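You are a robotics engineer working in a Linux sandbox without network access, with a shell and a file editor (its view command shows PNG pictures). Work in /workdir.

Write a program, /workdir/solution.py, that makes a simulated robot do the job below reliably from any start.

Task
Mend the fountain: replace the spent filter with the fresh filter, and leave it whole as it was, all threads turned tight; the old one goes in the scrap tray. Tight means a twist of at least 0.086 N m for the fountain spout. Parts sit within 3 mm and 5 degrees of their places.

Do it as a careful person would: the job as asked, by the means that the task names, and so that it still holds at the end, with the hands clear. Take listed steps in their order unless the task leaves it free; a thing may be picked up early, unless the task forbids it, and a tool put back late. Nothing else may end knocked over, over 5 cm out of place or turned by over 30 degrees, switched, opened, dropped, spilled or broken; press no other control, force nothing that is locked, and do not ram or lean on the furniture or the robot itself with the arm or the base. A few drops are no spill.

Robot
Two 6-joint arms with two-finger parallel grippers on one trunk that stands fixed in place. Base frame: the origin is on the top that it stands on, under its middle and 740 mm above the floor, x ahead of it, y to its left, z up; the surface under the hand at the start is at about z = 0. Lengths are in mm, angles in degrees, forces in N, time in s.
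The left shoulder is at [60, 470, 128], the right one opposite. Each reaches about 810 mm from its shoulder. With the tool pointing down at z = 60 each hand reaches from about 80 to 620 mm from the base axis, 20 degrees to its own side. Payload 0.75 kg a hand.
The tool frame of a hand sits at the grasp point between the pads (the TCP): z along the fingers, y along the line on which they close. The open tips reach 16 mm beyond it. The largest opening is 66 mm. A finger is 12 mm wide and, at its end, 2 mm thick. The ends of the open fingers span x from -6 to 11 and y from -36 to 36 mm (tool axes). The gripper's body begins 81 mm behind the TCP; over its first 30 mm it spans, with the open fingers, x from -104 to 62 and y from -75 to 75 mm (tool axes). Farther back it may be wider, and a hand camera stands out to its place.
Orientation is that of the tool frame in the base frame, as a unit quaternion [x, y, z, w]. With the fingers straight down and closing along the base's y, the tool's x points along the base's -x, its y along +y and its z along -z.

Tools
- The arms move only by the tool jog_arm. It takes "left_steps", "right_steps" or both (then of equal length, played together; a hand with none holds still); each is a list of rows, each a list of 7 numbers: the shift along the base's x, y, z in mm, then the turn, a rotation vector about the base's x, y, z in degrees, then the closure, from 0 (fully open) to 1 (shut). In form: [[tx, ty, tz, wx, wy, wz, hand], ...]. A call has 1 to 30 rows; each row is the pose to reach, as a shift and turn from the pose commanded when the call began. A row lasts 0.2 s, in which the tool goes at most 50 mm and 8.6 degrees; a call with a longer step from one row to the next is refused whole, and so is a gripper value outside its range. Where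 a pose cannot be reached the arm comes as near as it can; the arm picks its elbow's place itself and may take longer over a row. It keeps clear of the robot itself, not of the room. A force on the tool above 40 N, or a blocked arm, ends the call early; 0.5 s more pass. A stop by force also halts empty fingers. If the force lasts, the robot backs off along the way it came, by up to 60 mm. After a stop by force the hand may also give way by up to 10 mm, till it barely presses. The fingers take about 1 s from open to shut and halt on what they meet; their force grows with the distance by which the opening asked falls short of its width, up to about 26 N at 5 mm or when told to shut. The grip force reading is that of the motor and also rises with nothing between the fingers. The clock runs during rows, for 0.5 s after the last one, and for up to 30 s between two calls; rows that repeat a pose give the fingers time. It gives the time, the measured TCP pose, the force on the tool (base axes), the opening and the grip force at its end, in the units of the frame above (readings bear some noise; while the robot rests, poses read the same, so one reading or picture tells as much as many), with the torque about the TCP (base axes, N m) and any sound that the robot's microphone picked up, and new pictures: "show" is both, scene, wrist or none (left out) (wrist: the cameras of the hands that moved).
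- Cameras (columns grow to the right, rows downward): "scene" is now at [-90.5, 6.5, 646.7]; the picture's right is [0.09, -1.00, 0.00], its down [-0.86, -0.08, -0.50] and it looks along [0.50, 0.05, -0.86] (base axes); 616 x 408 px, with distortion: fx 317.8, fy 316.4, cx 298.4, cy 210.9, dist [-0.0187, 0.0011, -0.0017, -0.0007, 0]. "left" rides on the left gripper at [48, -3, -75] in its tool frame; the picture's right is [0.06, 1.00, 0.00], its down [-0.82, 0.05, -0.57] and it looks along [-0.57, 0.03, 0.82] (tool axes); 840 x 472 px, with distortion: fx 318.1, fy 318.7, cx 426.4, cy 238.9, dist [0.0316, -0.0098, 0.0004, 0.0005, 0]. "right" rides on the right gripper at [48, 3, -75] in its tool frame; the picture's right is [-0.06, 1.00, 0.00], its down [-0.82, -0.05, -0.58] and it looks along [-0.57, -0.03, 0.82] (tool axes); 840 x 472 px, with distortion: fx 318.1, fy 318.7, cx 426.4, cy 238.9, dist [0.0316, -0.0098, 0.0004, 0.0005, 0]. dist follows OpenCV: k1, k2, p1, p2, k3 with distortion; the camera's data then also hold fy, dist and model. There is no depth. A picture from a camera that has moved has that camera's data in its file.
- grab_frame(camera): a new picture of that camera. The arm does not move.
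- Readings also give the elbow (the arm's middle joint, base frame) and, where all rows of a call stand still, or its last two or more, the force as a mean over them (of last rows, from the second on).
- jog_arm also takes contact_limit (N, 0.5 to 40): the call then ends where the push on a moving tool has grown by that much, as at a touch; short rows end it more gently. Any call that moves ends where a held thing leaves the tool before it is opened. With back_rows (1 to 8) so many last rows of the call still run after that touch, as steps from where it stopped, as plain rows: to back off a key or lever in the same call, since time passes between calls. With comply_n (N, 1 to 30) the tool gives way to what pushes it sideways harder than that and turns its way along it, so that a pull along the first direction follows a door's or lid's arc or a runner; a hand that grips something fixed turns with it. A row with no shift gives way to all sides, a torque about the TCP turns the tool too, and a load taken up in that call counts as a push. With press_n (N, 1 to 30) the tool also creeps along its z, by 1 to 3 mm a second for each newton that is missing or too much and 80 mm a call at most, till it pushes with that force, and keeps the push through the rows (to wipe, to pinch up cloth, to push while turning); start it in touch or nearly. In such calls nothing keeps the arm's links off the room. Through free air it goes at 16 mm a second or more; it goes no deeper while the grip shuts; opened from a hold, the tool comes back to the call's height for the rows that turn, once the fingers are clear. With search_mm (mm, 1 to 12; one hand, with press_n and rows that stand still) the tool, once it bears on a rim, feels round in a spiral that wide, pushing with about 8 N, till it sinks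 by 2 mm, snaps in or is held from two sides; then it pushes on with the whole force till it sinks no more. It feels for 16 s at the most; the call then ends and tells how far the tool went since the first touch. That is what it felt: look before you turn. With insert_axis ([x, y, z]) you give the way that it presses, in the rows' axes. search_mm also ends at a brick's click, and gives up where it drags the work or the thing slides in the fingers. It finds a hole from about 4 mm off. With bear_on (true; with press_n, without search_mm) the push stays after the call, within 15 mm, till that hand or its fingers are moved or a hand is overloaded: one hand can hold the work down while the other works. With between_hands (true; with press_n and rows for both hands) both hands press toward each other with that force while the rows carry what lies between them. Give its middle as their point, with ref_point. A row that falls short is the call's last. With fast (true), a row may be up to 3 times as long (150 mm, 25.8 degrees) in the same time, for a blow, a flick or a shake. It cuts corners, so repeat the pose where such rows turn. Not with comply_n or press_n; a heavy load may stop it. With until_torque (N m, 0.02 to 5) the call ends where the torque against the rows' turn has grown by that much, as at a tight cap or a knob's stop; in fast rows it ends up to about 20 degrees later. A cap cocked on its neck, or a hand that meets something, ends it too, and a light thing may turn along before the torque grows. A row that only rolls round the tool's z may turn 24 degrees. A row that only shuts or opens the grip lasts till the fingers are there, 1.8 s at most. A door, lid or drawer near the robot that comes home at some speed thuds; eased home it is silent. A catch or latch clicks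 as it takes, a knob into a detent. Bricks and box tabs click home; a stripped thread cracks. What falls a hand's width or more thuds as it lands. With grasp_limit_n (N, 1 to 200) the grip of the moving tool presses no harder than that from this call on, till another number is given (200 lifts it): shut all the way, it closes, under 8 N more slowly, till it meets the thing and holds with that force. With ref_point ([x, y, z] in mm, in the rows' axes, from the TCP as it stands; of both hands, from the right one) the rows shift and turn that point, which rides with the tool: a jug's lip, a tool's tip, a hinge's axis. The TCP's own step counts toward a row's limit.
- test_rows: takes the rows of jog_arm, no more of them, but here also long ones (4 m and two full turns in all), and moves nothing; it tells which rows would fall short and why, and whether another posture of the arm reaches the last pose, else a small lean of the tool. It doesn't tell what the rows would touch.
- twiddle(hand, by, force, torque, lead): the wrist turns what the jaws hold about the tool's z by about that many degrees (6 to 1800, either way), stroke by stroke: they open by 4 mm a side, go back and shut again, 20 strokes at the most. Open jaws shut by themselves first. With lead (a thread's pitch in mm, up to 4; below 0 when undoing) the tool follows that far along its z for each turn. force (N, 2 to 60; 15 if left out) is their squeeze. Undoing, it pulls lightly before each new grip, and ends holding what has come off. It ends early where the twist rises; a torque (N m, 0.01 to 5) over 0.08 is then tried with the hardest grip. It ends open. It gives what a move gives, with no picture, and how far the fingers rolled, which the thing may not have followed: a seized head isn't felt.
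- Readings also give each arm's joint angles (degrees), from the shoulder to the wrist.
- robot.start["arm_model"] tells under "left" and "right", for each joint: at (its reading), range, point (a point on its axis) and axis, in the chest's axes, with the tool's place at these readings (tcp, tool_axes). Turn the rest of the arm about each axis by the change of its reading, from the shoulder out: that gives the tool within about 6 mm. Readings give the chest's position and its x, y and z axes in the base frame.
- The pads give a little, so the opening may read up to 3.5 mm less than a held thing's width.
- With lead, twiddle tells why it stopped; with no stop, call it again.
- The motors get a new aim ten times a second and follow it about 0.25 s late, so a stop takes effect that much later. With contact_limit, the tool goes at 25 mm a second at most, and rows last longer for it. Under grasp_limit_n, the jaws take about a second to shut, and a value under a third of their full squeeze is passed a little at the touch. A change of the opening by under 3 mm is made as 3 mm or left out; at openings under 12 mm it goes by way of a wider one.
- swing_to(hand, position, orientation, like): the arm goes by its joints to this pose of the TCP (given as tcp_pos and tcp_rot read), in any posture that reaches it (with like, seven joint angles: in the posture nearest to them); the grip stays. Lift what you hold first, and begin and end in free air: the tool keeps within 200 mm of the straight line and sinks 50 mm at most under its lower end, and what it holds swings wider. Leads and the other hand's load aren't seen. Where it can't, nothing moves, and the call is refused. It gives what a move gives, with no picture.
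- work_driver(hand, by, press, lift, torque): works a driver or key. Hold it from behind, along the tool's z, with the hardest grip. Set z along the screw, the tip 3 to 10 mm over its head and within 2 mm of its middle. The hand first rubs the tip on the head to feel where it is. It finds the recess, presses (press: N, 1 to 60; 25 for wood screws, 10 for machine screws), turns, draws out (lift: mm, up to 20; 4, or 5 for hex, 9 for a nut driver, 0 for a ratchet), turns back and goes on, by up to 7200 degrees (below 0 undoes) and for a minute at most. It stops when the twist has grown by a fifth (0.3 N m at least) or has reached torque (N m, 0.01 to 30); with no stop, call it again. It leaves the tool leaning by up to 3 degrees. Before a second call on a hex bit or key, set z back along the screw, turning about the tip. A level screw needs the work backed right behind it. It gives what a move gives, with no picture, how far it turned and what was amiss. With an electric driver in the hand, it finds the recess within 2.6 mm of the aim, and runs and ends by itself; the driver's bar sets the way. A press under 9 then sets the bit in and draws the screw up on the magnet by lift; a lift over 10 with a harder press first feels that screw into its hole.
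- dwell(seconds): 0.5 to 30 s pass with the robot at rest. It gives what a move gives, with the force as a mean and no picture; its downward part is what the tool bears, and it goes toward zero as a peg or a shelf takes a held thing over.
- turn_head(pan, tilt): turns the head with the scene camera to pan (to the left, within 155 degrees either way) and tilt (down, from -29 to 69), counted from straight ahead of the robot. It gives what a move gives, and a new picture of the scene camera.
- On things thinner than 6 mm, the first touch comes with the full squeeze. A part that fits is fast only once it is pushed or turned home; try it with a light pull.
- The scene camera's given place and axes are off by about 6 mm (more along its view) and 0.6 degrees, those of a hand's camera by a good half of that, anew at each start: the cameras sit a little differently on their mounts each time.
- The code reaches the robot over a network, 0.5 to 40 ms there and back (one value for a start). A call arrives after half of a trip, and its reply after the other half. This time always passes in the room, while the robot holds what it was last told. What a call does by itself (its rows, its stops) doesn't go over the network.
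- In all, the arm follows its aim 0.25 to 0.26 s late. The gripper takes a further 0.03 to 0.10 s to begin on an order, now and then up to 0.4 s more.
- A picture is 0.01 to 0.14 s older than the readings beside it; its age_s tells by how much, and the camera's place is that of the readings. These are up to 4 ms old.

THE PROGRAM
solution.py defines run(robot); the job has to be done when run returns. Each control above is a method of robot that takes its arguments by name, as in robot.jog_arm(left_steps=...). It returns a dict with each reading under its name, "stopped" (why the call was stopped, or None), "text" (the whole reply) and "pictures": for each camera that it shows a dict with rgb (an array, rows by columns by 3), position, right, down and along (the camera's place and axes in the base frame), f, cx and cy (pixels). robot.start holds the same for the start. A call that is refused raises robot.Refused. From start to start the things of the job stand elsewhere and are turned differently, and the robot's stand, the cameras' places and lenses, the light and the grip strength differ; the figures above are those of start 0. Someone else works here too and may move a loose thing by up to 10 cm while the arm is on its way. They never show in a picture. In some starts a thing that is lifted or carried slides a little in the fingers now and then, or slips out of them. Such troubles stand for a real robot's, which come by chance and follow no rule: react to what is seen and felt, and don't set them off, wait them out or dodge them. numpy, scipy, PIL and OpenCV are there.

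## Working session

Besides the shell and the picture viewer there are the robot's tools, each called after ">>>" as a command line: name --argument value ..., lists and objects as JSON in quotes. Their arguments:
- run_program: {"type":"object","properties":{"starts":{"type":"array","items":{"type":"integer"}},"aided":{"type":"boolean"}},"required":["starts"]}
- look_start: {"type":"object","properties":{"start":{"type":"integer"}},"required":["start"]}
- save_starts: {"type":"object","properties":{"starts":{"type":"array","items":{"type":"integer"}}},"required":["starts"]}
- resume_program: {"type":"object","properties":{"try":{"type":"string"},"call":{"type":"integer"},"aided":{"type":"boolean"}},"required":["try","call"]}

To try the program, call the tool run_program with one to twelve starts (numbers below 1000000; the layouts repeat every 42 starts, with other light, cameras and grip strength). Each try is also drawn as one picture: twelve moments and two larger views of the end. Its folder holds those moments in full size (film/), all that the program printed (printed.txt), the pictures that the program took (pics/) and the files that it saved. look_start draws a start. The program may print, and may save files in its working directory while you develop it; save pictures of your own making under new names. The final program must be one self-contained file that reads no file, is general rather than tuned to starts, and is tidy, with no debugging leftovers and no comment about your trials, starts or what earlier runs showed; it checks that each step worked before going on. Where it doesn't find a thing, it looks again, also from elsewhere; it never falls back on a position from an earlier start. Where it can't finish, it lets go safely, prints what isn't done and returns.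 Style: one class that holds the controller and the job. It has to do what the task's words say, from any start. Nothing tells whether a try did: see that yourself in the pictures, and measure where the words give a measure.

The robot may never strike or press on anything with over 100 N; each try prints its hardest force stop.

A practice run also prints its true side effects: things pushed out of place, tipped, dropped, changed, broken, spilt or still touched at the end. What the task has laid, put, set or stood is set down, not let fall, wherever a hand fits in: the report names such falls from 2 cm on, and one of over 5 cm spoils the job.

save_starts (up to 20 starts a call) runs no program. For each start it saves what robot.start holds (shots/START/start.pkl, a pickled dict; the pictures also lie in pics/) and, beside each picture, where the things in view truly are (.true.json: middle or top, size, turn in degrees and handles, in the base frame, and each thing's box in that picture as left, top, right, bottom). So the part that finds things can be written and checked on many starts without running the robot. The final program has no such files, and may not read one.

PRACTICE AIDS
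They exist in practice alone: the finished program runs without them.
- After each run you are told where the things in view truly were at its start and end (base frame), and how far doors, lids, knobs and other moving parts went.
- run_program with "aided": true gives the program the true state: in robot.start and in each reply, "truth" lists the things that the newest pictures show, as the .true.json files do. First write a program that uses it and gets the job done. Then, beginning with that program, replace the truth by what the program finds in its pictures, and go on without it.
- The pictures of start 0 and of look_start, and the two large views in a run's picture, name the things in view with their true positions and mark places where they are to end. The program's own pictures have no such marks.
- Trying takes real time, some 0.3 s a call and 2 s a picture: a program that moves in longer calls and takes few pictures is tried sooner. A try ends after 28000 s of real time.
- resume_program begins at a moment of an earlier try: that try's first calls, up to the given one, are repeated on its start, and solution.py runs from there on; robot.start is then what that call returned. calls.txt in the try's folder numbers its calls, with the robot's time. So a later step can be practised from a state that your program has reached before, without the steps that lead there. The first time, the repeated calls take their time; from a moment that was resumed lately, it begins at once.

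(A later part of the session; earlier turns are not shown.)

```bash
cd /workdir && sed -n 420,830p job.py
```

```text
def find_dish(view, foot, spread, axes=np.eye(3)):
    """Foot and axes of the dish near a guess, or None."""
    rise = HOLE_HEIGHT - DISH.seat
    ring = find_hole_ring(view, foot + axes[:, 2] * rise, spread, axes)
    return ring and SimpleNamespace(foot=ring.centre - ring.axes[:, 2] * rise, axes=ring.axes)


def table_map(view, z):
    """The picture laid on the plane at height z, over the cells of TABLE."""
    return nearest_pixels(cv2.GaussianBlur(view.rgb, (0, 0), 0.8), project(view, TABLE + UP * z))


def find_tray(view):
    """Middle of the red tray's floor and the yaw of its long side, or None."""
    cells = table_map(view, TRAY_RIM - 5)
    votes = has_colour(cells, "red").astype(np.float32) - has_colour(cells, "wood")
    offsets = np.moveaxis(np.mgrid[-25:26, -25:26] * CELL, 0, -1)
    best, least = None, 0.3
    for yaw in range(0, 180, 5):
        shape = (abs(offsets @ about_z(yaw)[:2, :2]) < np.array(TRAY_SIZE) / 2).all(-1).astype(np.float32)
        score = cv2.filter2D(votes, -1, shape / shape.sum(), borderType=cv2.BORDER_CONSTANT)
        if score.max() > least:
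            least = score.max()
            best = SimpleNamespace(foot=at_height(TABLE[score > least - 0.005].mean(0), TRAY_FLOOR), yaw=yaw)
    return best


def leaflet_obstacles(view, fountain):
    """The leaflet, which leans back from its front edge, as upright cylinders."""
    cells = table_map(view, 0)
    dish = on_plane(view, project(view, fountain + UP * HOLE_HEIGHT), 0)[0]
    paper = ~has_colour(cells, "wood") & ~has_colour(cells, "red") & (cells.mean(-1) > np.median(cells))
    paper &= (TABLE[..., 0] > fountain[0] + 60) & (np.linalg.norm(TABLE - dish, axis=-1) > 135)
    paper = cv2.morphologyEx(paper.astype(np.uint8), cv2.MORPH_CLOSE, np.ones((9, 9), np.uint8))
    paper = cv2.morphologyEx(paper, cv2.MORPH_OPEN, np.ones((17, 17), np.uint8))
    edge = [TABLE[column.argmax(), k] for k, column in enumerate(paper.T) if k % 3 == 0 and column.any()]
    return [(x + back, y, 15, top) for x, y, _ in edge for back, top in ((15, 40), (45, 90), (80, 265))]


def clearance(points, obstacles):
    """How far the points stay from the upright cylinders that are tall enough to meet them."""
    obstacles = np.array(obstacles, float)
    gaps = np.linalg.norm(points[..., None, :2] - obstacles[:, :2], axis=-1) - obstacles[:, 2]
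    return np.maximum(gaps, 2 * (points[..., None, 2] - obstacles[:, 3])).min(-1)


class FountainMender:
    """The controller of both arms and the steps of the job."""

    def __init__(self, robot):
        self.robot = robot
        self.reading = robot.start
        self.arms = {hand: SimpleNamespace(
            name=hand, offsets=np.zeros(6), bias=np.zeros(6), mount_shift=np.zeros(3), mount_turn=np.eye(3),
            balance=np.ones(3, np.float32), opening=FULL_OPENING, held=None, in_step=False) for hand in SIDE}
        self.take_reading(robot.start)
        for arm in self.arms.values():
            arm.command = arm.joints + gravity_sag(arm.joints)
            camera = make_view(robot.start["pictures"][arm.name])
            arm.mount = (arm.axes.T @ (camera.position - arm.position), arm.axes.T @ camera.axes)
        self.fountain = self.tray = self.main = self.free = None
        self.scene_shift, self.post_offset = np.zeros(3), np.zeros(3)
        self.leaflet, self.places, self.spots, self.yaws = [], {}, {}, {}
        self.stack = [SPENT, CAGE, DISH, SPOUT]

    # ------------------------------------------------------------ moving

    def take_reading(self, reply):
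        self.reading = reply
        for hand, arm in self.arms.items():
            axes = Rotation.from_quat(reply[hand + "_tcp_rot"]).as_matrix()
            arm.joints = joint_angles(hand, np.array(reply[hand + "_tcp_pos"], float), axes)
            arm.position, arm.axes = tool_pose(hand, arm.joints + arm.offsets)
            arm.width = reply[hand + "_grip_width"]
            arm.twist = np.array(reply[hand + "_ft_torque"]) @ axes[:, 2]

    def joints_for(self, arm, position, axes):
        return joint_angles(arm.name, np.asarray(position, float), axes) - arm.offsets

    def distance(self, arm, position):
        return np.linalg.norm((position - SHOULDER[arm.name])[..., :2], axis=-1)

    def reach(self, arm, height):
        """How far from its shoulder the arm can hold the tool upright at this height."""
        return np.sqrt(WRIST_REACH ** 2 - (height + HAND - SHOULDER[arm.name][2]) ** 2)

    def within_reach(self, arm, position):
        excess = max(self.distance(arm, position) - self.reach(arm, position[2]), 0)
        return position - about_z(self.outward(arm, position))[:, 0] * excess

    def outward(self, arm, position):
        """The yaw at which the wrist's roll is in the middle of its range."""
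        return bearing(position[:2] - SHOULDER[arm.name][:2])

    def play(self, arm, commands, **options):
        """Send joint commands as rows; False if the robot ended the call early."""
        path, last = [], arm.command
        for command in commands:
            (p0, a0), (p1, a1) = tool_pose(arm.name, last), tool_pose(arm.name, command)
            only_rolls = np.allclose(last[:5], command[:5])
            angle = abs(command[5] - last[5]) / 22 if only_rolls else np.linalg.norm(turn_vector(a1 @ a0.T)) / 8.2
            count = int(max(1, np.ceil(np.linalg.norm(p1 - p0) / 48), np.ceil(angle)))
            path += [last + (command - last) * (i + 1) / count for i in range(count)]
            last = command
        while path:
            count = 1
            while count < min(30, len(path)) and abs(path[count][5] - arm.command[5]) < 170:
                count += 1
            position, axes = tool_pose(arm.name, arm.command)
            poses = [tool_pose(arm.name, command) for command in path[:count]]
            rows = [np.r_[p - position, turn_vector(a @ axes.T), 1 - arm.opening / FULL_OPENING].tolist()
                    for p, a in poses]
            reply = self.robot.jog_arm(**{arm.name + "_steps": rows}, **options)
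            arm.command, path = path[count - 1], path[count:]
            self.take_reading(reply)
            if reply["stopped"]:
                arm.command, arm.in_step = arm.joints + gravity_sag(arm.joints) + arm.bias, False
                return False
        return True

    def move(self, arm, position, axes=None, step=25.0, learn=0.3):
        """Go straight to a pose, leading each joint by its friction and sag, then let the friction hold it."""
        axes = arm.axes if axes is None else axes
        shift = np.asarray(position, float) - arm.position
        first, last = arm.joints[5], self.joints_for(arm, position, axes)[5]
        swing = np.cross(arm.axes[:, 2], axes[:, 2])
        swing *= np.degrees(np.arctan2(np.linalg.norm(swing), arm.axes[:, 2] @ axes[:, 2])) / max(
            np.linalg.norm(swing), 1e-9)
        spin = last - first - wrapped(self.outward(arm, position) - self.outward(arm, arm.position))
        count = int(max(1, np.ceil(np.linalg.norm(shift) / step), np.ceil(np.hypot(np.linalg.norm(swing), spin) / 7.5)))
        commands, before = [], arm.joints
        for share in np.arange(1, count + 1) / count:
            joints = self.joints_for(arm, arm.position + shift * share, turn(swing * share) @ arm.axes)
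            joints[5] = first + (last - first) * share
            direction = np.clip((joints - before) * count / 0.1, -1, 1)
            commands.append(joints + gravity_sag(joints) + JOINT_FRICTION * direction + arm.bias)
            before = joints
        done = self.play(arm, commands + [commands[-1]] * 2 + [before + gravity_sag(before) + arm.bias])
        if done:
            arm.bias = np.clip(arm.bias + learn * np.clip(before - arm.joints, -0.5, 0.5), -0.9, 0.9)
        return done

    def settle(self, arm, position, axes, tolerance=0.7, tries=10):
        """Go to a pose and correct until the readings agree with it."""
        for _ in range(tries):
            if not self.move(arm, position, axes):
                return False
            miss = (arm.position - position) * [1, 1, 0.3]
            if np.linalg.norm(miss) < tolerance and np.linalg.norm(arm.axes[:, 2] - axes[:, 2]) < 0.008:
                break
        return True

    def resync(self, arm):
        """In free air, make the robot's commanded pose the one that is tracked here."""
        arm.command, arm.in_step = arm.joints + gravity_sag(arm.joints) + arm.bias, True
        position, axes = tool_pose(arm.name, arm.command)
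        self.take_reading(self.robot.swing_to(hand=arm.name, position=position.tolist(),
                                              orientation=Rotation.from_matrix(axes).as_quat().tolist()))

    def roll(self, arm, angle, speed=20.0, **options):
        """Turn the wrist's last joint alone; positive is clockwise seen from above."""
        count = int(np.ceil(abs(angle) / speed))
        self.play(arm, [arm.command + [0, 0, 0, 0, 0, angle * (i + 1) / count] for i in range(count)], **options)
        self.check_grip(arm)

    def press(self, arm, force):
        """Bear down on what the hand holds with about this force (N) beyond the joints' friction."""
        wrist = self.distance(arm, arm.position)
        levers = np.array([0, wrist, wrist - (about_y(arm.joints[1]) @ UPPER_ARM)[0], 0, 0, 0]) / 1000
        lead = (levers > 0) * JOINT_FRICTION + force * levers / JOINT_STIFFNESS
        return self.play(arm, [arm.joints + gravity_sag(arm.joints) + lead])

    def set_opening(self, arm, opening, **options):
        arm.opening = opening
        return self.play(arm, [arm.command], **options)

    def go(self, arm, position, axes=None, exactly=None, **options):
        """Move, or settle to within the given distance; a stop on the way is a trouble."""
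        axes = arm.axes if axes is None else axes
        done = self.settle(arm, position, axes, exactly) if exactly else self.move(arm, position, axes, **options)
        self.check_grip(arm)
        if not done:
            raise RuntimeError(f"the {arm.name} arm was stopped: {self.reading['stopped']}")

    def rise(self, arm):
        """Go straight up until the hand and its load clear everything."""
        for _ in range(3):
            if arm.position[2] < TRAVEL_HEIGHT - 4:
                if arm.position[2] < 70:
                    self.go(arm, self.within_reach(arm, at_height(arm.position, 90)), step=12, learn=0)
                self.go(arm, self.within_reach(arm, at_height(arm.position, TRAVEL_HEIGHT + 2)), step=12)
        if not arm.in_step:
            self.resync(arm)

    def travel(self, arm, place, yaw, height=TRAVEL_HEIGHT):
        for other in self.arms.values():
            if other is not arm:
                self.rest(other)
        self.rise(arm)
        self.go(arm, self.within_reach(arm, at_height(place, height)), pointing_down(yaw))

    def rest(self, arm):
        """Wait out of the way of the other arm and of the scene camera."""
        position = at_height(SHOULDER[arm.name], 260) + [260, 0, 0]
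        if np.linalg.norm(arm.position - position) > 40:
            self.rise(arm)
            self.go(arm, position, pointing_down(0), step=40)

    # ------------------------------------------------------------ room

    def obstacles(self, ignored=None):
        x, y = self.fountain[:2]
        top = WHOLE if SPOUT in self.stack else POST
        cylinders = ROBOT_BODY + self.leaflet + [
            (x, y, DISH.radius, 99 if DISH in self.stack else BASIN.height), (x, y, min(top.radius, 23), top.height)]
        for end in (-20, 20):
            cylinders.append((*(self.tray.foot + about_z(self.tray.yaw)[:, 0] * end)[:2], 75, TRAY_RIM))
        for part in PARTS:
            if part is not ignored and part.name in self.places:
                cylinders.append((*self.places[part.name][:2], part.radius, part.height))
        return cylinders

    def roomy_yaw(self, arm, part, foot):
        """The yaw that leaves the hand most room round a part on the table, and that room."""
        outward = self.outward(arm, foot)
        yaws = outward + np.arange(-150, 151, 15)
        corners = np.array([HAND_CORNERS @ about_z(yaw).T for yaw in yaws]) + foot + UP * part.grip
        room = clearance(corners, self.obstacles(part)).min(1)
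        best = np.argmax(np.minimum(room, 20) - abs(yaws - self.yaws.get(part.name, outward)) / 20)
        return yaws[best], room[best]

    def free_spot(self, part, arms, key=None):
        """A place on bare wood within reach of these arms, kept for this part from now on."""
        key = key or part.name
        taken = self.obstacles(part) + [(*spot[:2], radius, 36) for name, (spot, radius) in self.spots.items()
                                        if name != key]
        cells, free = TABLE[::2, ::2].reshape(-1, 3), self.free[::2, ::2].ravel()
        good = np.ones(len(cells), bool) if len(arms) > 1 else free > 0.6 * part.radius + 20
        for arm in arms:
            good &= (self.distance(arm, cells) > 210) & (self.distance(arm, cells) < (565 if len(arms) > 1 else 520))
        cells, free = cells[good], free[good]
        room = clearance(cells, taken) - part.radius
        if len(arms) == 1:
            room = np.minimum(room, free - part.radius + 28)
        score = np.minimum(room, 30 if part is DISH else 60) - 0.05 * np.linalg.norm(cells - self.fountain, axis=1)
        for k in np.argsort(-score)[:400]:
            way = self.fountain + np.linspace(0.2, 1, 9)[:, None] * (cells[k] - self.fountain) + UP * 130
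            if (room[k] > 8 and clearance(way, ROBOT_BODY + self.leaflet).min() > part.radius + 10
                    and all(self.roomy_yaw(arm, part, cells[k])[1] > 15 for arm in arms)):
                self.spots[key] = (cells[k], part.radius)
                return cells[k]
        raise RuntimeError(f"there is no room for the {part.name}")

    # ------------------------------------------------------------ seeing

    def mount_of(self, arm):
        return arm.mount[0] + arm.mount_shift, arm.mount_turn @ arm.mount[1]

    def look(self, arm):
        """A picture of the hand's camera with the camera's true pose."""
        view = make_view(self.robot.grab_frame(camera=arm.name)["pictures"][arm.name])
        view.rgb *= arm.balance
        place, axes = self.mount_of(arm)
        return moved_view(view, arm.position + arm.axes @ place, arm.axes @ axes)

    def look_from_head(self, pan=0, tilt=58):
        for arm in self.arms.values():
            self.rest(arm)
        view = make_view(self.robot.turn_head(pan=pan, tilt=tilt)["pictures"]["scene"])
        view.rgb *= white_balance(view, TABLE[30:110:2, 70:270:2], "wood")
        return moved_view(view, view.position + self.scene_shift, view.axes)

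    def see(self, view, part, foot, spread, **options):
        """A part that stands upright near this foot, or None."""
        if part is DISH:
            return find_dish(view, foot, spread)
        return find_part(view, part, foot, (spread, spread, 2), **options)

    def survey(self):
        for pan, tilt in HEAD_VIEWS:
            view = self.look_from_head(pan, tilt)
            fountain = find_part(view, WHOLE, TABLE_MIDDLE, (230, 350, 2), least=0.5)
            self.tray = find_tray(view)
            if fountain and self.tray:
                break
        else:
            raise RuntimeError("the fountain and the tray are not both in sight")
        self.fountain = at_height(fountain.foot, 0)
        self.main = min(self.arms.values(), key=lambda arm: self.distance(arm, self.fountain))
        self.leaflet = leaflet_obstacles(view, self.fountain)
        wood = cv2.medianBlur(has_colour(table_map(view, 0), "wood").astype(np.uint8), 5)
        self.free = cv2.distanceTransform(np.pad(wood, 1), cv2.DIST_L2, 5)[1:-1, 1:-1] * CELL
        for pan, tilt in HEAD_VIEWS:
            fresh = find_part(self.look_from_head(pan, tilt), FRESH, TABLE_MIDDLE, (300, 520, 1), among=self.obstacles())
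            if fresh:
                self.places[FRESH.name] = at_height(fresh.foot, 0)
                return
        raise RuntimeError("the fresh filter is not in sight")

    def fit_calibration(self, arm, sightings, fingertips):
        """Joint offsets and camera mount that put the dish level and in one place in all sightings."""
        def misfit(x):
            rows = [x[:6] / [0.9, 0.6, 0.6, 3, 3, 3], x[6:9] / 5, x[9:12] / 0.3, (x[12:14] - self.fountain[:2]) / 10]
            if fingertips is not None:
                rows.append((arm.mount[0] + x[6:9] - fingertips) / 0.3)
            phases = []
            for joints, centre, axes in sightings:
                position, tool = tool_pose(arm.name, joints + x[:6])
                camera = tool @ turn(x[9:12]) @ arm.mount[1]
                dish = camera @ axes
                eye_level = position + tool @ (arm.mount[0] + x[6:9]) + camera @ centre + 45 * (dish[:, 2] - UP)
                rows += [(eye_level - [x[12], x[13], HOLE_HEIGHT]) / 0.3, np.degrees(dish[:2, 2]) / 0.15]
                phases.append(bearing(dish[:, 0]))
            phases = wrapped(np.array(phases) - phases[0], 360 / HOLE_COUNT)
            return np.concatenate(rows + [(phases - phases.mean()) / 0.15])

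        start = np.r_[arm.offsets, arm.mount_shift, turn_vector(arm.mount_turn), self.fountain[:2]]
        fit = least_squares(misfit, least_squares(misfit, start).x, loss="soft_l1")
        arm.offsets, arm.mount_shift, arm.mount_turn = fit.x[:6], fit.x[6:9], turn(fit.x[9:12])
        self.take_reading(self.reading)
        return at_height(fit.x[12:14], 0), np.sqrt(np.mean(fit.fun ** 2))

    def calibrate(self, arm):
        """Look at the dish from several poses; gives the fountain's place."""
        yaw = self.outward(arm, self.fountain)
        sightings, fingertips, centre = [], None, self.fountain
        self.set_opening(arm, 46.0)
        for back, height, roll in CALIBRATION_VIEWS:
            position = self.within_reach(arm, at_height(centre, height) - about_z(yaw)[:, 0] * back)
            roll = np.clip(roll, *np.array([-1, 1]) * max(100 - 0.6 * np.linalg.norm((position - centre)[:2]), 30))
            self.travel(arm, position, yaw - roll, height)
            view = self.look(arm)
            ring = find_hole_ring(view, at_height(centre, HOLE_HEIGHT), 60)
            if ring is None or ring.count < 8:
                continue
            if not sightings:
                arm.balance = white_balance(view, ring.centre + circle(70, 0, 90), "grey")
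            sightings.append((arm.joints, view.axes.T @ (ring.centre - view.position), view.axes.T @ ring.axes))
            if back == 0 and fingertips is None:
                fingertips = camera_by_fingertips(moved_view(view, *self.mount_of(arm)), arm.width)
            centre, error = self.fit_calibration(arm, sightings, fingertips)
        self.set_opening(arm, FULL_OPENING)
        DEBUG(arm.name, len(sightings), centre, error, arm.offsets, arm.mount_shift, fingertips)
        if len(sightings) < 4:
            raise RuntimeError(f"the {arm.name} hand's camera does not see the dish")
        return centre

    def calibrate_arms(self):
        centre = self.calibrate(self.main)
        self.scene_shift, self.fountain = centre - self.fountain, centre
        self.places[FRESH.name] = self.places[FRESH.name] + self.scene_shift
        self.tray.foot = self.tray.foot + self.scene_shift
        for arm in self.arms.values():
            if arm is not self.main:
                self.calibrate(arm)

    def look_round(self, arm, place, yaw, height=TRAVEL_HEIGHT):
        """Pictures from above a place, then from all round it."""
        for aside in SEARCH_ROUND:
            self.travel(arm, place + about_z(yaw) @ aside, yaw, height)
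            yield self.look(arm)

    def sight_fountain(self, view, spread=20):
        """Renew the place of the post from the dish while that is on, else from the basin's rim."""
        if DISH in self.stack:
            dish = find_dish(view, self.fountain + UP * DISH.seat, spread)
            foot = dish and dish.foot + self.post_offset
        else:
            basin = find_part(view, BASIN, self.fountain, (spread, spread, 1.5), least=0.45)
            foot = basin and basin.foot
        if foot is not None:
            self.fountain = at_height(foot, 0)
        return foot is not None

    def visit_fountain(self, arm):
        """Come above the post and make sure where it is."""
        for view in self.look_round(arm, self.fountain, self.outward(arm, self.fountain)):
            if self.sight_fountain(view) or self.sight_fountain(view, 110):
                return view
        raise RuntimeError("the fountain is not in sight")

    def find_on_table(self, arm, part):
        """Renew the place of a loose part; if it is not there, the head looks for it too."""
        place = self.places[part.name]
        for k, view in enumerate(self.look_round(arm, place, self.roomy_yaw(arm, part, place)[0])):
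            seen = self.see(view, part, place, 35) or self.see(view, part, place, 130)
            if seen is None and k < len(HEAD_VIEWS) and part is not DISH:
                seen = self.see(self.look_from_head(*HEAD_VIEWS[k]), part, place, 250, among=self.obstacles(part))
            if seen:
                self.places[part.name] = at_height(seen.foot, 0)
                return
        raise RuntimeError(f"the {part.name} is not in sight")

    def see_on_post(self, arm, part):
        """Foot and axes of the part if it is on the post, else None."""
        for k, view in zip(range(3), self.look_round(arm, self.fountain, self.outward(arm, self.fountain))):
            seen = self.see(view, part, self.fountain + UP * part.seat, 16)
            if seen:
                if part is DISH:
                    post = find_part(view, POST, at_height(seen.foot, 0), (4, 4, 0.3), lean=0.3)
                    self.post_offset = at_height(post.foot - seen.foot, 0) if post else np.zeros(3)
                return seen
        return None

    def see_held(self, arm, view):
        """Renew how the held part sits in the fingers; False if that does not show."""
        part = arm.held.part
        foot, axes = self.held_foot(arm), arm.axes @ arm.held.axes
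        if part is DISH:
            seen = find_dish(view, foot, 10, axes)
        else:
```

```bash
cd /workdir && sed -n 830,1300p job.py
```

```text
        else:
            seen = (find_part(view, part, foot, (4, 2, 4), axes, lean=6)
                    or find_part(view, part, foot, (12, 4, 12), axes, lean=24))
        if seen:
            up = arm.axes.T @ seen.axes[:, 2]
            arm.held.foot = arm.axes.T @ (seen.foot - arm.position)
            arm.held.axes = turn(np.degrees(np.cross(-UP, up))) @ UPRIGHT
        return seen is not None

    # ------------------------------------------------------------ handling

    def grip(self, arm, part):
        self.set_opening(arm, 0, grasp_limit_n=GRIP_FORCE)
        arm.held = SimpleNamespace(part=part, foot=np.array([PAD_OFFSET, 0, part.grip]), axes=UPRIGHT)
        self.check_grip(arm)

    def check_grip(self, arm):
        if arm.held and (abs(arm.width - arm.held.part.width) > 6 or "left the tool" in str(self.reading["stopped"])):
            part, arm.held = arm.held.part, None
            DEBUG("LOST", part.name, arm.position, arm.width)
            self.places[part.name] = at_height(arm.position, 0)
            raise RuntimeError(f"the {part.name} is not in the fingers")

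    def release(self, arm, opening=FULL_OPENING):
        """Stop pressing, then open."""
        arm.held = None
        self.play(arm, [arm.joints + gravity_sag(arm.joints)])
        self.set_opening(arm, opening)

    def pose_for(self, arm, foot, yaw):
        """The pose of the tool that stands the held part upright on this foot."""
        axes = about_z(yaw) @ arm.held.axes.T
        return foot - axes @ arm.held.foot, axes

    def held_foot(self, arm):
        return arm.position + arm.axes @ arm.held.foot

    def close_in(self, arm, part, foot, yaw):
        """Bring the open fingers down round a part, correcting by sight."""
        axes = pointing_down(yaw)
        offset = about_z(yaw)[:, 0] * PAD_OFFSET + UP * part.grip
        for above, tolerance, spread, enough in ((28, 1.5, 20, 4.5), (0, 1.0, 8, 1.5)):
            for _ in range(4):
                target = foot + offset + UP * above
                if arm.position[2] > target[2] + 40:
                    self.go(arm, self.within_reach(arm, target + UP * 35), axes)
                self.go(arm, target, axes, exactly=tolerance)
                seen = self.see(self.look(arm), part, foot, spread)
                if seen is None:
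                    raise RuntimeError(f"the {part.name} is no longer where it was")
                miss, foot = np.linalg.norm((seen.foot - foot)[:2]), seen.foot
                if miss < enough:
                    break

    def lower(self, arm, foot, yaw, slack=4.0):
        """Let the held part down until it stands; gives the height of its foot then."""
        self.go(arm, *self.pose_for(arm, foot + UP * (slack + 3), yaw), step=8, learn=0)
        for depth in np.arange(2, 4 * slack, 2.5):
            self.go(arm, *self.pose_for(arm, foot - UP * depth, yaw), step=4, learn=0)
            if self.held_foot(arm)[2] > foot[2] - depth + 2.5:
                break
        return self.held_foot(arm)[2]

    def take_from_table(self, arm, part):
        self.find_on_table(arm, part)
        foot = self.places[part.name]
        yaw, room = self.roomy_yaw(arm, part, foot)
        DEBUG("take", part.name, foot, yaw, room)
        if room < -3 or not self.can_work(arm, foot):
            raise RuntimeError(f"the {arm.name} hand cannot get at the {part.name}")
        self.travel(arm, foot, yaw)
        self.close_in(arm, part, foot, yaw)
        self.grip(arm, part)
        del self.places[part.name]
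        self.rise(arm)

    def take_from_post(self, arm, part):
        self.visit_fountain(arm)
        if part is SPOUT:
            self.unscrew(arm)
        else:
            self.close_in(arm, part, self.fountain + UP * part.seat, self.outward(arm, self.fountain))
            self.grip(arm, part)
            self.see_held(arm, self.look(arm))
        self.stack.remove(part)
        yaw = bearing(-arm.axes[:, 0])
        for height in (self.held_foot(arm)[2] + 12, POST.height + 12):
            self.go(arm, *self.pose_for(arm, at_height(self.fountain, height), yaw), step=8, learn=0)
        self.rise(arm)

    def set_down(self, arm, foot, yaw, opening=FULL_OPENING):
        """Stand the held part on this foot and see that it stays there."""
        part = arm.held.part
        self.travel(arm, foot, yaw)
        self.see_held(arm, self.look(arm))
        position, axes = self.pose_for(arm, foot + UP * 45, yaw)
        self.go(arm, self.within_reach(arm, position), axes)
        self.go(arm, *self.pose_for(arm, foot + UP * 15, yaw), exactly=2.0)
        height = self.lower(arm, foot, yaw)
        DEBUG("set down", part.name, height)
        if height > foot[2] + 14:
            raise RuntimeError(f"something is under the {part.name}")
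        self.places[part.name], self.yaws[part.name] = at_height(self.held_foot(arm), 0), yaw
        self.release(arm, opening)
        self.rise(arm)
        self.set_opening(arm, FULL_OPENING)
        if not self.see(self.look(arm), part, at_height(self.places[part.name], height), 15):
            self.find_on_table(arm, part)

    def park(self, arm, arms, key=None):
        foot = self.free_spot(arm.held.part, arms, key)
        self.set_down(arm, foot, self.roomy_yaw(arm, arm.held.part, foot)[0])

    def visit_tray(self, arm):
        """Come above the tray and make sure where it is."""
        for view in self.look_round(arm, self.tray.foot, self.outward(arm, self.tray.foot), 210):
            tray = find_tray(view)
            if tray:
                miss, self.tray = np.linalg.norm(tray.foot - self.tray.foot), tray
                DEBUG("tray", tray.foot, tray.yaw, miss)
                if miss < 20:
                    return view
        raise RuntimeError("the tray is not in sight")

    def see_in_tray(self, arm, part):
        seen = self.see(self.visit_tray(arm), part, self.tray.foot, 70)
        return seen and np.all(abs((seen.foot - self.tray.foot) @ about_z(self.tray.yaw))[:2] < np.array(TRAY_SIZE) / 2)

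    def put_in_tray(self, arm):
        part = arm.held.part
        self.visit_tray(arm)
        outward = self.outward(arm, self.tray.foot)
        self.set_down(arm, self.tray.foot, outward + wrapped(self.tray.yaw + 90 - outward, 180), 58.0)
        if not self.see_in_tray(arm, part):
            raise RuntimeError(f"the {part.name} is not in the tray")

    def line_up(self, arm, height, yaw):
        """Hold the part upright over the post, correcting by sight; the dish hides the basin."""
        part = arm.held.part
        for _ in range(5):
            self.go(arm, *self.pose_for(arm, at_height(self.fountain, height), yaw), exactly=0.5)
            view = self.look(arm)
            if not self.see_held(arm, view):
                raise RuntimeError(f"the {part.name} does not sit well in the fingers")
            if part is not DISH and not self.sight_fountain(view, 6):
                self.sight_fountain(view, 110)
            miss = self.held_foot(arm) - self.fountain
            DEBUG("over post", part.name, miss, arm.held.foot, arm.held.axes[:2, 2] * 57.3)
            if np.linalg.norm(miss[:2]) < 0.7:
                return
        if np.linalg.norm(miss[:2]) > 1.5:
            raise RuntimeError(f"the {part.name} does not line up with the post")

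    def put_on_post(self, arm):
        part = arm.held.part
        if part is DISH:
            self.travel(arm, self.fountain, self.outward(arm, self.fountain))
            self.see_held(arm, self.look(arm))
        else:
            self.see_held(arm, self.visit_fountain(arm))
        yaw = self.outward(arm, self.fountain) + (STROKE / 2 if part is SPOUT else 0)
        entry = POST.height - (8 if part is DISH else 0)
        self.line_up(arm, entry + 5, yaw)
        if part is not SPOUT:
            self.go(arm, *self.pose_for(arm, at_height(self.fountain, entry - 10), yaw), step=4, learn=0)
            self.see_held(arm, self.look(arm))
            DEBUG("entered", self.held_foot(arm) - self.fountain)
            if self.held_foot(arm)[2] > entry - 4:
                raise RuntimeError(f"the {part.name} does not go over the post")
        seat = THREAD_START if part is SPOUT else part.seat
        height = self.bed_dish(arm, yaw) if part is DISH else self.lower(arm, at_height(self.fountain, seat), yaw, 2.5)
        DEBUG("seated", part.name, height)
        if height > seat + (3 if part is SPOUT else 8):
            raise RuntimeError(f"the {part.name} sticks on the post")
        self.stack.append(part)
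        if part is SPOUT:
            self.screw_on(arm)
        self.release(arm)
        self.check_seat(arm, part)

    def bed_dish(self, arm, yaw):
        """Let the dish's skirt into the basin. Where it rides on the rim it leans, and is tried again downhill."""
        for _ in range(5):
            self.line_up(arm, DISH.seat + 11, yaw)
            self.lower(arm, self.fountain + UP * DISH.seat, yaw, 2.5)
            self.see_held(arm, self.look(arm))
            height, lean = self.held_foot(arm)[2], at_height((arm.axes @ arm.held.axes)[:, 2], 0)
            DEBUG("bed", self.held_foot(arm) - self.fountain, lean * 57.3)
            if height < DISH.seat + 1.2:
                break
            self.fountain = self.fountain + lean / max(np.linalg.norm(lean), 0.01)
        return height

    def check_seat(self, arm, part):
        seen = self.see_on_post(arm, part)
        DEBUG("seat", part.name, seen and (seen.foot - self.fountain, turn_vector(seen.axes)))
        gap, tilt = (1.2, 0.8) if part is DISH else (2.5, 3.0)
        if seen is None or abs(seen.foot[2] - part.seat) > gap or seen.axes[2, 2] < np.cos(np.radians(tilt)):
            raise RuntimeError(f"the {part.name} does not sit on its seat")

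    # ------------------------------------------------------------ the thread

    def grip_spout(self, arm, height, yaw):
        """Take the spout with the wrist's roll axis on the post; gives the height of its foot."""
        for _ in range(4):
            aim = at_height(self.fountain, height)
            self.go(arm, aim + UP * SPOUT.grip, pointing_down(yaw), exactly=0.7)
            view = self.look(arm)
            seen = self.see(view, SPOUT, aim, 10)
            if seen is None or not self.sight_fountain(view, 10):
                raise RuntimeError("the spout is no longer where it was")
            height = seen.foot[2]
            if np.linalg.norm((self.fountain - aim)[:2]) < 1.0 and abs(height - aim[2]) < 2.5:
                break
        self.grip(arm, SPOUT)
        arm.held.foot = arm.axes.T @ (seen.foot - arm.position)
        return height

    def unscrew(self, arm):
        yaw = self.outward(arm, self.fountain) - STROKE / 2
        height = SPOUT.seat
        self.travel(arm, self.fountain, yaw)
        self.sight_fountain(self.look(arm))
        for stroke in range(1, 10):
            height = self.grip_spout(arm, height, yaw) + STROKE / 360 * PITCH
            DEBUG("stroke", stroke, height, arm.width)
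            self.roll(arm, -12, 4)
            self.roll(arm, 12 - STROKE, 15)
            if (stroke * STROKE > THREAD_TURN or height > THREAD_START + 0.9) and self.lifts_off(arm):
                return
            self.release(arm, 60.0)
            self.roll(arm, STROKE)
        raise RuntimeError("the spout does not come off")

    def lifts_off(self, arm):
        """Lift the spout a little, and let it down again if the dish comes along."""
        position, axes = arm.position, arm.axes
        before = find_dish(self.look(arm), self.fountain + UP * DISH.seat, 15)
        self.go(arm, position + UP * 7, axes, step=3, learn=0)
        after = find_dish(self.look(arm), self.fountain + UP * DISH.seat, 15)
        lift = arm.position[2] - position[2]
        DEBUG("lift test", before and before.foot, after and after.foot, lift)
        if before and after and lift > 2.5 and after.foot[2] - before.foot[2] < 0.25 * lift:
            return True
        self.go(arm, position - UP, axes, step=3, learn=0)
        return False

    def turn_in(self, arm, turned):
        """One stroke, in small steps where the thread's end is near; True once the spout is tight."""
        self.press(arm, THREAD_PRESS)
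        end, coarse = arm.joints[5] + STROKE - 2, np.clip(THREAD_TURN - 40 - turned, 0, STROKE)
        if coarse:
            self.roll(arm, coarse, 15, until_torque=TIGHT_TWIST)
        twists = []
        for _ in np.arange(arm.joints[5], end, 1.5):
            self.roll(arm, 1.5)
            twists.append(-arm.twist)
            net = np.array(twists[-2:]) - (np.median(twists[:-2]) if len(twists) > 6 else FREE_TWIST)
            if len(net) == 2 and net.min() > TIGHT_TWIST / 2 and net.mean() > TIGHT_TWIST:
                DEBUG("twists", np.round(twists[-8:], 2), "after", turned + coarse + 1.5 * len(twists))
                return True
        return False

    def screw_on(self, arm):
        yaw, height = bearing(-arm.axes[:, 0]), THREAD_START
        for stroke in range(8):
            if self.turn_in(arm, stroke * STROKE):
                return
            self.release(arm, 60.0)
            self.roll(arm, -STROKE)
            height = self.grip_spout(arm, height - STROKE / 360 * PITCH, yaw)
            DEBUG("stroke", stroke, height, arm.width)
        raise RuntimeError("the spout does not get tight")

    # ------------------------------------------------------------ the job

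    def can_work(self, arm, place, on_post=False):
        return self.distance(arm, place) < self.reach(arm, 168 if on_post else 75)

    def plan(self, part, goal):
        """The arm that moves the part next, and whether it gets it to its goal or only to the other arm."""
        source = self.fountain if part in self.stack else self.places[part.name]
        target = self.tray.foot if goal == "tray" else self.fountain
        arms = sorted(self.arms.values(), key=lambda arm: arm is not self.main)
        able = [arm for arm in arms if self.can_work(arm, source, part in self.stack)]
        for arm in able:
            if goal == "table" or self.can_work(arm, target, goal == "post"):
                return arm, True
        return min(arms, key=lambda arm: self.distance(arm, source)), False

    def reserve_room(self):
        """Choose all places on the table beforehand, so that none blocks another."""
        if not (self.plan(SPENT, "tray")[1] and self.plan(FRESH, "post")[1]):
            self.free_spot(FRESH, list(self.arms.values()), "handover")
        for part in (DISH, CAGE, SPOUT):
            self.free_spot(part, [self.main])

    def get_clear(self, arm):
        """Come up from where the arm is, without a part that is on the post, and put down any other."""
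        if not arm.held or arm.held.part in self.stack:
            self.release(arm)
        self.rise(arm)
        if arm.held:
            self.park(arm, [arm])

    def recover(self, arm, part):
        """After a trouble: see whether the part is on the post or has to be looked for on the table."""
        self.get_clear(arm)
        if part in self.stack:
            self.stack.remove(part)
        place = self.places.setdefault(part.name, self.fountain)
        self.visit_fountain(self.main)
        if np.linalg.norm(place - self.fountain) < BASIN.radius and self.see_on_post(self.main, part):
            del self.places[part.name]
            self.stack.append(part)

    def bring(self, part, goal):
        """Move a part to the "table", the "tray" or the "post", starting again after any trouble."""
        arm, troubled = self.main, False
        for _ in range(8):
            try:
                if troubled:
                    self.recover(arm, part)
                    troubled = False
                    if goal == "tray" and self.can_work(arm, self.tray.foot) and self.see_in_tray(arm, part):
                        return
                arm, direct = self.plan(part, goal)
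                (self.take_from_post if part in self.stack else self.take_from_table)(arm, part)
                if not direct:
                    self.park(arm, list(self.arms.values()), "handover")
                    continue
                if goal == "table":
                    self.park(arm, [arm])
                else:
                    (self.put_in_tray if goal == "tray" else self.put_on_post)(arm)
                return
            except (RuntimeError, self.robot.Refused) as trouble:
                print(f"Starting again with the {part.name}: {trouble}.")
                DEBUG(self.trouble(arm, part))
                troubled = True
        raise RuntimeError(f"the {part.name} does not get to the {goal}")

    def let_go(self):
        """Put down whatever is held and take both hands away."""
        for arm in sorted(self.arms.values(), key=lambda arm: not arm.held):
            try:
                if arm.held or arm.opening < FULL_OPENING:
                    self.get_clear(arm)
                self.rest(arm)
            except (RuntimeError, self.robot.Refused) as trouble:
                print(f"The {arm.name} hand is not clear: {trouble}.")

    def run(self):
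        steps = list(STEPS)
        try:
            self.survey()
            self.calibrate_arms()
            self.reserve_room()
            while steps:
                self.bring(*steps[0])
                steps.pop(0)
            print("The fountain is whole again with the fresh filter; the spent one is in the tray.")
        except (RuntimeError, self.robot.Refused) as trouble:
            print(f"Stopped: {trouble}. Not done:", ", ".join(f"{part.name} to the {goal}" for part, goal in steps))
        finally:
            self.let_go()


def run(robot):
    FountainMender(robot).run()
```

```bash
cd /workdir && cat dev_full.py harness.py make_final.py pv.py; ls; ls tries 2>/dev/null | tail -20; df -h . | tail -1
```

```text
import sys; sys.path.insert(0,'/workdir')
from job import *
import job, harness, traceback
def instrument(j,p):
    log=open('debug.txt','w')
    job.DEBUG=lambda *a: print(p.n,*a,file=log,flush=True)
    def trouble(arm,part):
        print('   at call',p.n,[f.name for f in traceback.extract_tb(sys.exc_info()[2])][1:],arm.position); j.look(arm); p.mark('trouble',log); p.T(part.name)
    j.trouble=trouble
    bring=j.bring
    def marked(part,goal):
        p.mark('before '+part.name+' '+goal,log); bring(part,goal); p.T(part.name,'basin',file=log)
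    j.bring=marked
def run(robot):
    j,p=harness.fresh(FountainMender,robot)
    instrument(j,p)
    try: j.run()
    except Exception as e:
        open('tb.txt','w').write(traceback.format_exc()); print('FAILED at',p.n,repr(e)[:200],[f.name for f in traceback.extract_tb(e.__traceback__)][1:])
    finally: p.save()
"""dev only: logging robot proxy + checkpoints"""
import pickle, os, sys, numpy as np, copy
np.set_printoptions(suppress=True,linewidth=220,precision=2)
class Proxy:
    def __init__(s,robot,n0=0):
        s._r=robot; s.start=robot.start; s.Refused=robot.Refused; s.n=n0; s.log=[]; s.truth={}; s.job=None; s.verbose=0
        s._t(robot.start)
    def _t(s,rep):
        for t in rep.get('truth',[]) or []: s.truth[t['name']]=t
    def __getattr__(s,name):
        f=getattr(s._r,name)
        def call(**k):
            rep=f(**k); s.n+=1; s._t(rep)
            st=None
            if s.job is not None and rep.get('pictures'):
                st={h:copy.deepcopy(a) for h,a in s.job.arms.items()}
            s.log.append((s.n,name,k,rep,st))
            ex=[l for l in rep['text'].split('\n') if not l.startswith(('clock','left','right','chest','head','taken'))]
            if ex: print('   !!',s.n,name,ex)
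            return rep
        return call
    def T(s,*names,file=None):
        for n,t in s.truth.items():
            if any(x in n for x in names) and 'centre' in t: print('     T',n,t['centre'],'yaw',t['yaw'],'tilt',t['tilt'],t['foot_top_z'],file=file)
    def mark(s,tag,file=None):
        st={k:v for k,v in vars(s.job).items() if k!='robot' and not callable(v)}
        st['reading']={k:v for k,v in st['reading'].items() if k!='pictures'}
        pickle.dump(st,open(f'ck_{s.n}.pkl','wb')); print('== checkpoint',s.n,tag,file=file)
    def save(s): pickle.dump(s.log,open('log.pkl','wb'))
def restore(cls,robot,run,n):
    p=Proxy(robot,n); j=cls.__new__(cls); vars(j).update(pickle.load(open(f'/workdir/runs/{run}/ck_{n}.pkl','rb'))); j.robot=p; p.job=j
    import job
    by={q.name:q for q in job.PARTS}
    if hasattr(j,'stack'): j.stack=[by[q.name] for q in j.stack]
    for a in j.arms.values():
        a.in_step=getattr(a,'in_step',True)
        if a.held: a.held.part=by[a.held.part.name]
    return j,p
def fresh(cls,robot):
    p=Proxy(robot); j=cls(p); p.job=j
    return j,p
def view_of(entry,hand=None):
    import job
    n,name,k,rep,st=entry; cam=hand or list(rep['pictures'])[0]; v=job.make_view(rep['pictures'][cam])
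    if cam=='scene': return v
    a=st[cam]; v=job.moved_view(v,a.position+a.axes@(a.mount[0]+a.mount_shift),a.axes@a.mount_turn@a.mount[1]); v.arm=a
    return v
def pics(run):
    return {e[0]:e for e in pickle.load(open(f'/workdir/runs/{run}/log.pkl','rb')) if e[3].get('pictures')}
import re,sys
s=open('/workdir/job.py').read()
s=''.join(l for l in s.splitlines(True) if not l.strip().startswith('DEBUG'))
assert 'DEBUG' not in s
open('/workdir/solution.py','w').write(s); compile(s,'solution.py','exec'); print(len(s.splitlines()),'lines')
# usage: pv.py run cols scale n1 n2 ...  -> tmp/m.png with pictures of those calls (nearest earlier picture)
import sys,harness,numpy as np
from PIL import Image,ImageDraw
P=harness.pics(sys.argv[1]); cols,sc=int(sys.argv[2]),float(sys.argv[3]); ims=[]
for n in map(int,sys.argv[4:]):
    k=max(i for i in P if i<=n); p=list(P[k][3]['pictures'].values())[0]
    im=Image.fromarray(p['rgb']); im=im.resize((int(im.width*sc),int(im.height*sc)),Image.LANCZOS); ImageDraw.Draw(im).text((3,3),str(k),fill=(255,255,0)); ims.append(im)
w=max(i.width for i in ims);h=max(i.height for i in ims)
G=Image.new('RGB',(w*cols,h*((len(ims)+cols-1)//cols)))
for k,i in enumerate(ims): G.paste(i,(k%cols*w,k//cols*h))
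G.save('/workdir/tmp/m.png')
__pycache__
ba1.py
cal1.py
cal2.py
creep.py
ctl.py
dev.py
dev_full.py
fing.py
fk.py
geo.py
harness.py
id1.py
job.py
kin.py
lay.py
make_final.py
mont.py
pics
pv.py
rect.py
runs
shots
solution.py
start0
t_part.py
t_scene.py
t_spots.py
tmp
tq.py
vis.py
/dev/vda        252G  7.7G   74G  10% /
```

```bash
cd /workdir && grep -n "bed\|seat dish\|over post dish" runs/027_start21/debug.txt | head -30; echo; grep -n "bed\|seat dish" runs/027_start30/debug.txt | head -20; ls runs/027_start30; du -sh runs
```

```text
47:304 over post dish [  0.24   0.32 120.19] [ 2.97  0.25 34.48] [ 0.48 -0.5 ]
49:309 over post dish [-0.19 -0.09 91.05] [ 2.98  0.21 34.48] [ 0.49 -0.53]
50:312 bed [ 0.97  0.43 81.58] [-0.13  0.13  0.  ]
52:317 seat dish (array([ 0.7 ,  0.71, 81.08]), array([0.09, 0.05, 6.68]))

58:393 bed [ 0.89 -1.31 84.03] [-0.86  1.59  0.  ]
61:405 bed [ 0.51 -0.7  84.49] [ 1.3  -1.52  0.  ]
64:422 bed [ 0.04 -0.03 84.78] [ 1.19 -1.68  0.  ]
66:436 bed [ 0.39 -0.3  84.5 ] [-1.19  1.58  0.  ]
68:443 bed [ 0.87 -1.55 84.57] [-0.96  1.7   0.  ]
70:448 seat dish (array([ 1.47, -2.5 , 84.2 ]), array([-1.77, -1.03,  0.48]))
76:489 bed [-0.11 -0.59 84.58] [-1.    1.72  0.  ]
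78:497 bed [ 0.06 -0.67 84.62] [-0.27  1.1   0.  ]
80:506 bed [-0.17 -1.02 84.17] [ 0.86 -1.57  0.  ]
82:519 bed [-0.18 -0.87 84.38] [-0.71  1.44  0.  ]
84:527 bed [ 0.18 -1.51 84.18] [-0.26  0.43  0.  ]
86:532 seat dish (array([ 0.77, -2.25, 84.11]), array([-0.22, -0.39,  1.49]))
94:593 bed [-0.12 -1.18 84.63] [-1.    1.77  0.  ]
96:600 bed [-0.12 -1.11 84.56] [-1.18  1.57  0.  ]
98:612 bed [ 0.22 -0.98 83.78] [-0.04 -0.19  0.  ]
100:623 bed [-0.89 -0.6  84.57] [-0.76  1.78  0.  ]
102:632 bed [-0.07 -1.17 84.63] [-1.15  1.67  0.  ]
104:637 seat dish (array([ 0.52, -2.01, 84.72]), array([-1.68, -1.17,  2.03]))
110:672 bed [-0.5   0.02 84.75] [-0.76  1.82  0.  ]
112:678 bed [-0.28  0.09 84.5 ] [-1.12  1.4   0.  ]
calls.txt
ck_1014.pkl
ck_128.pkl
ck_153.pkl
ck_179.pkl
ck_192.pkl
ck_234.pkl
ck_305.pkl
ck_345.pkl
ck_352.pkl
ck_44.pkl
ck_449.pkl
ck_533.pkl
ck_638.pkl
ck_720.pkl
ck_810.pkl
ck_907.pkl
debug.txt
film
film.png
log.pkl
pics
printed.txt
solution.py
6.1G	runs
```

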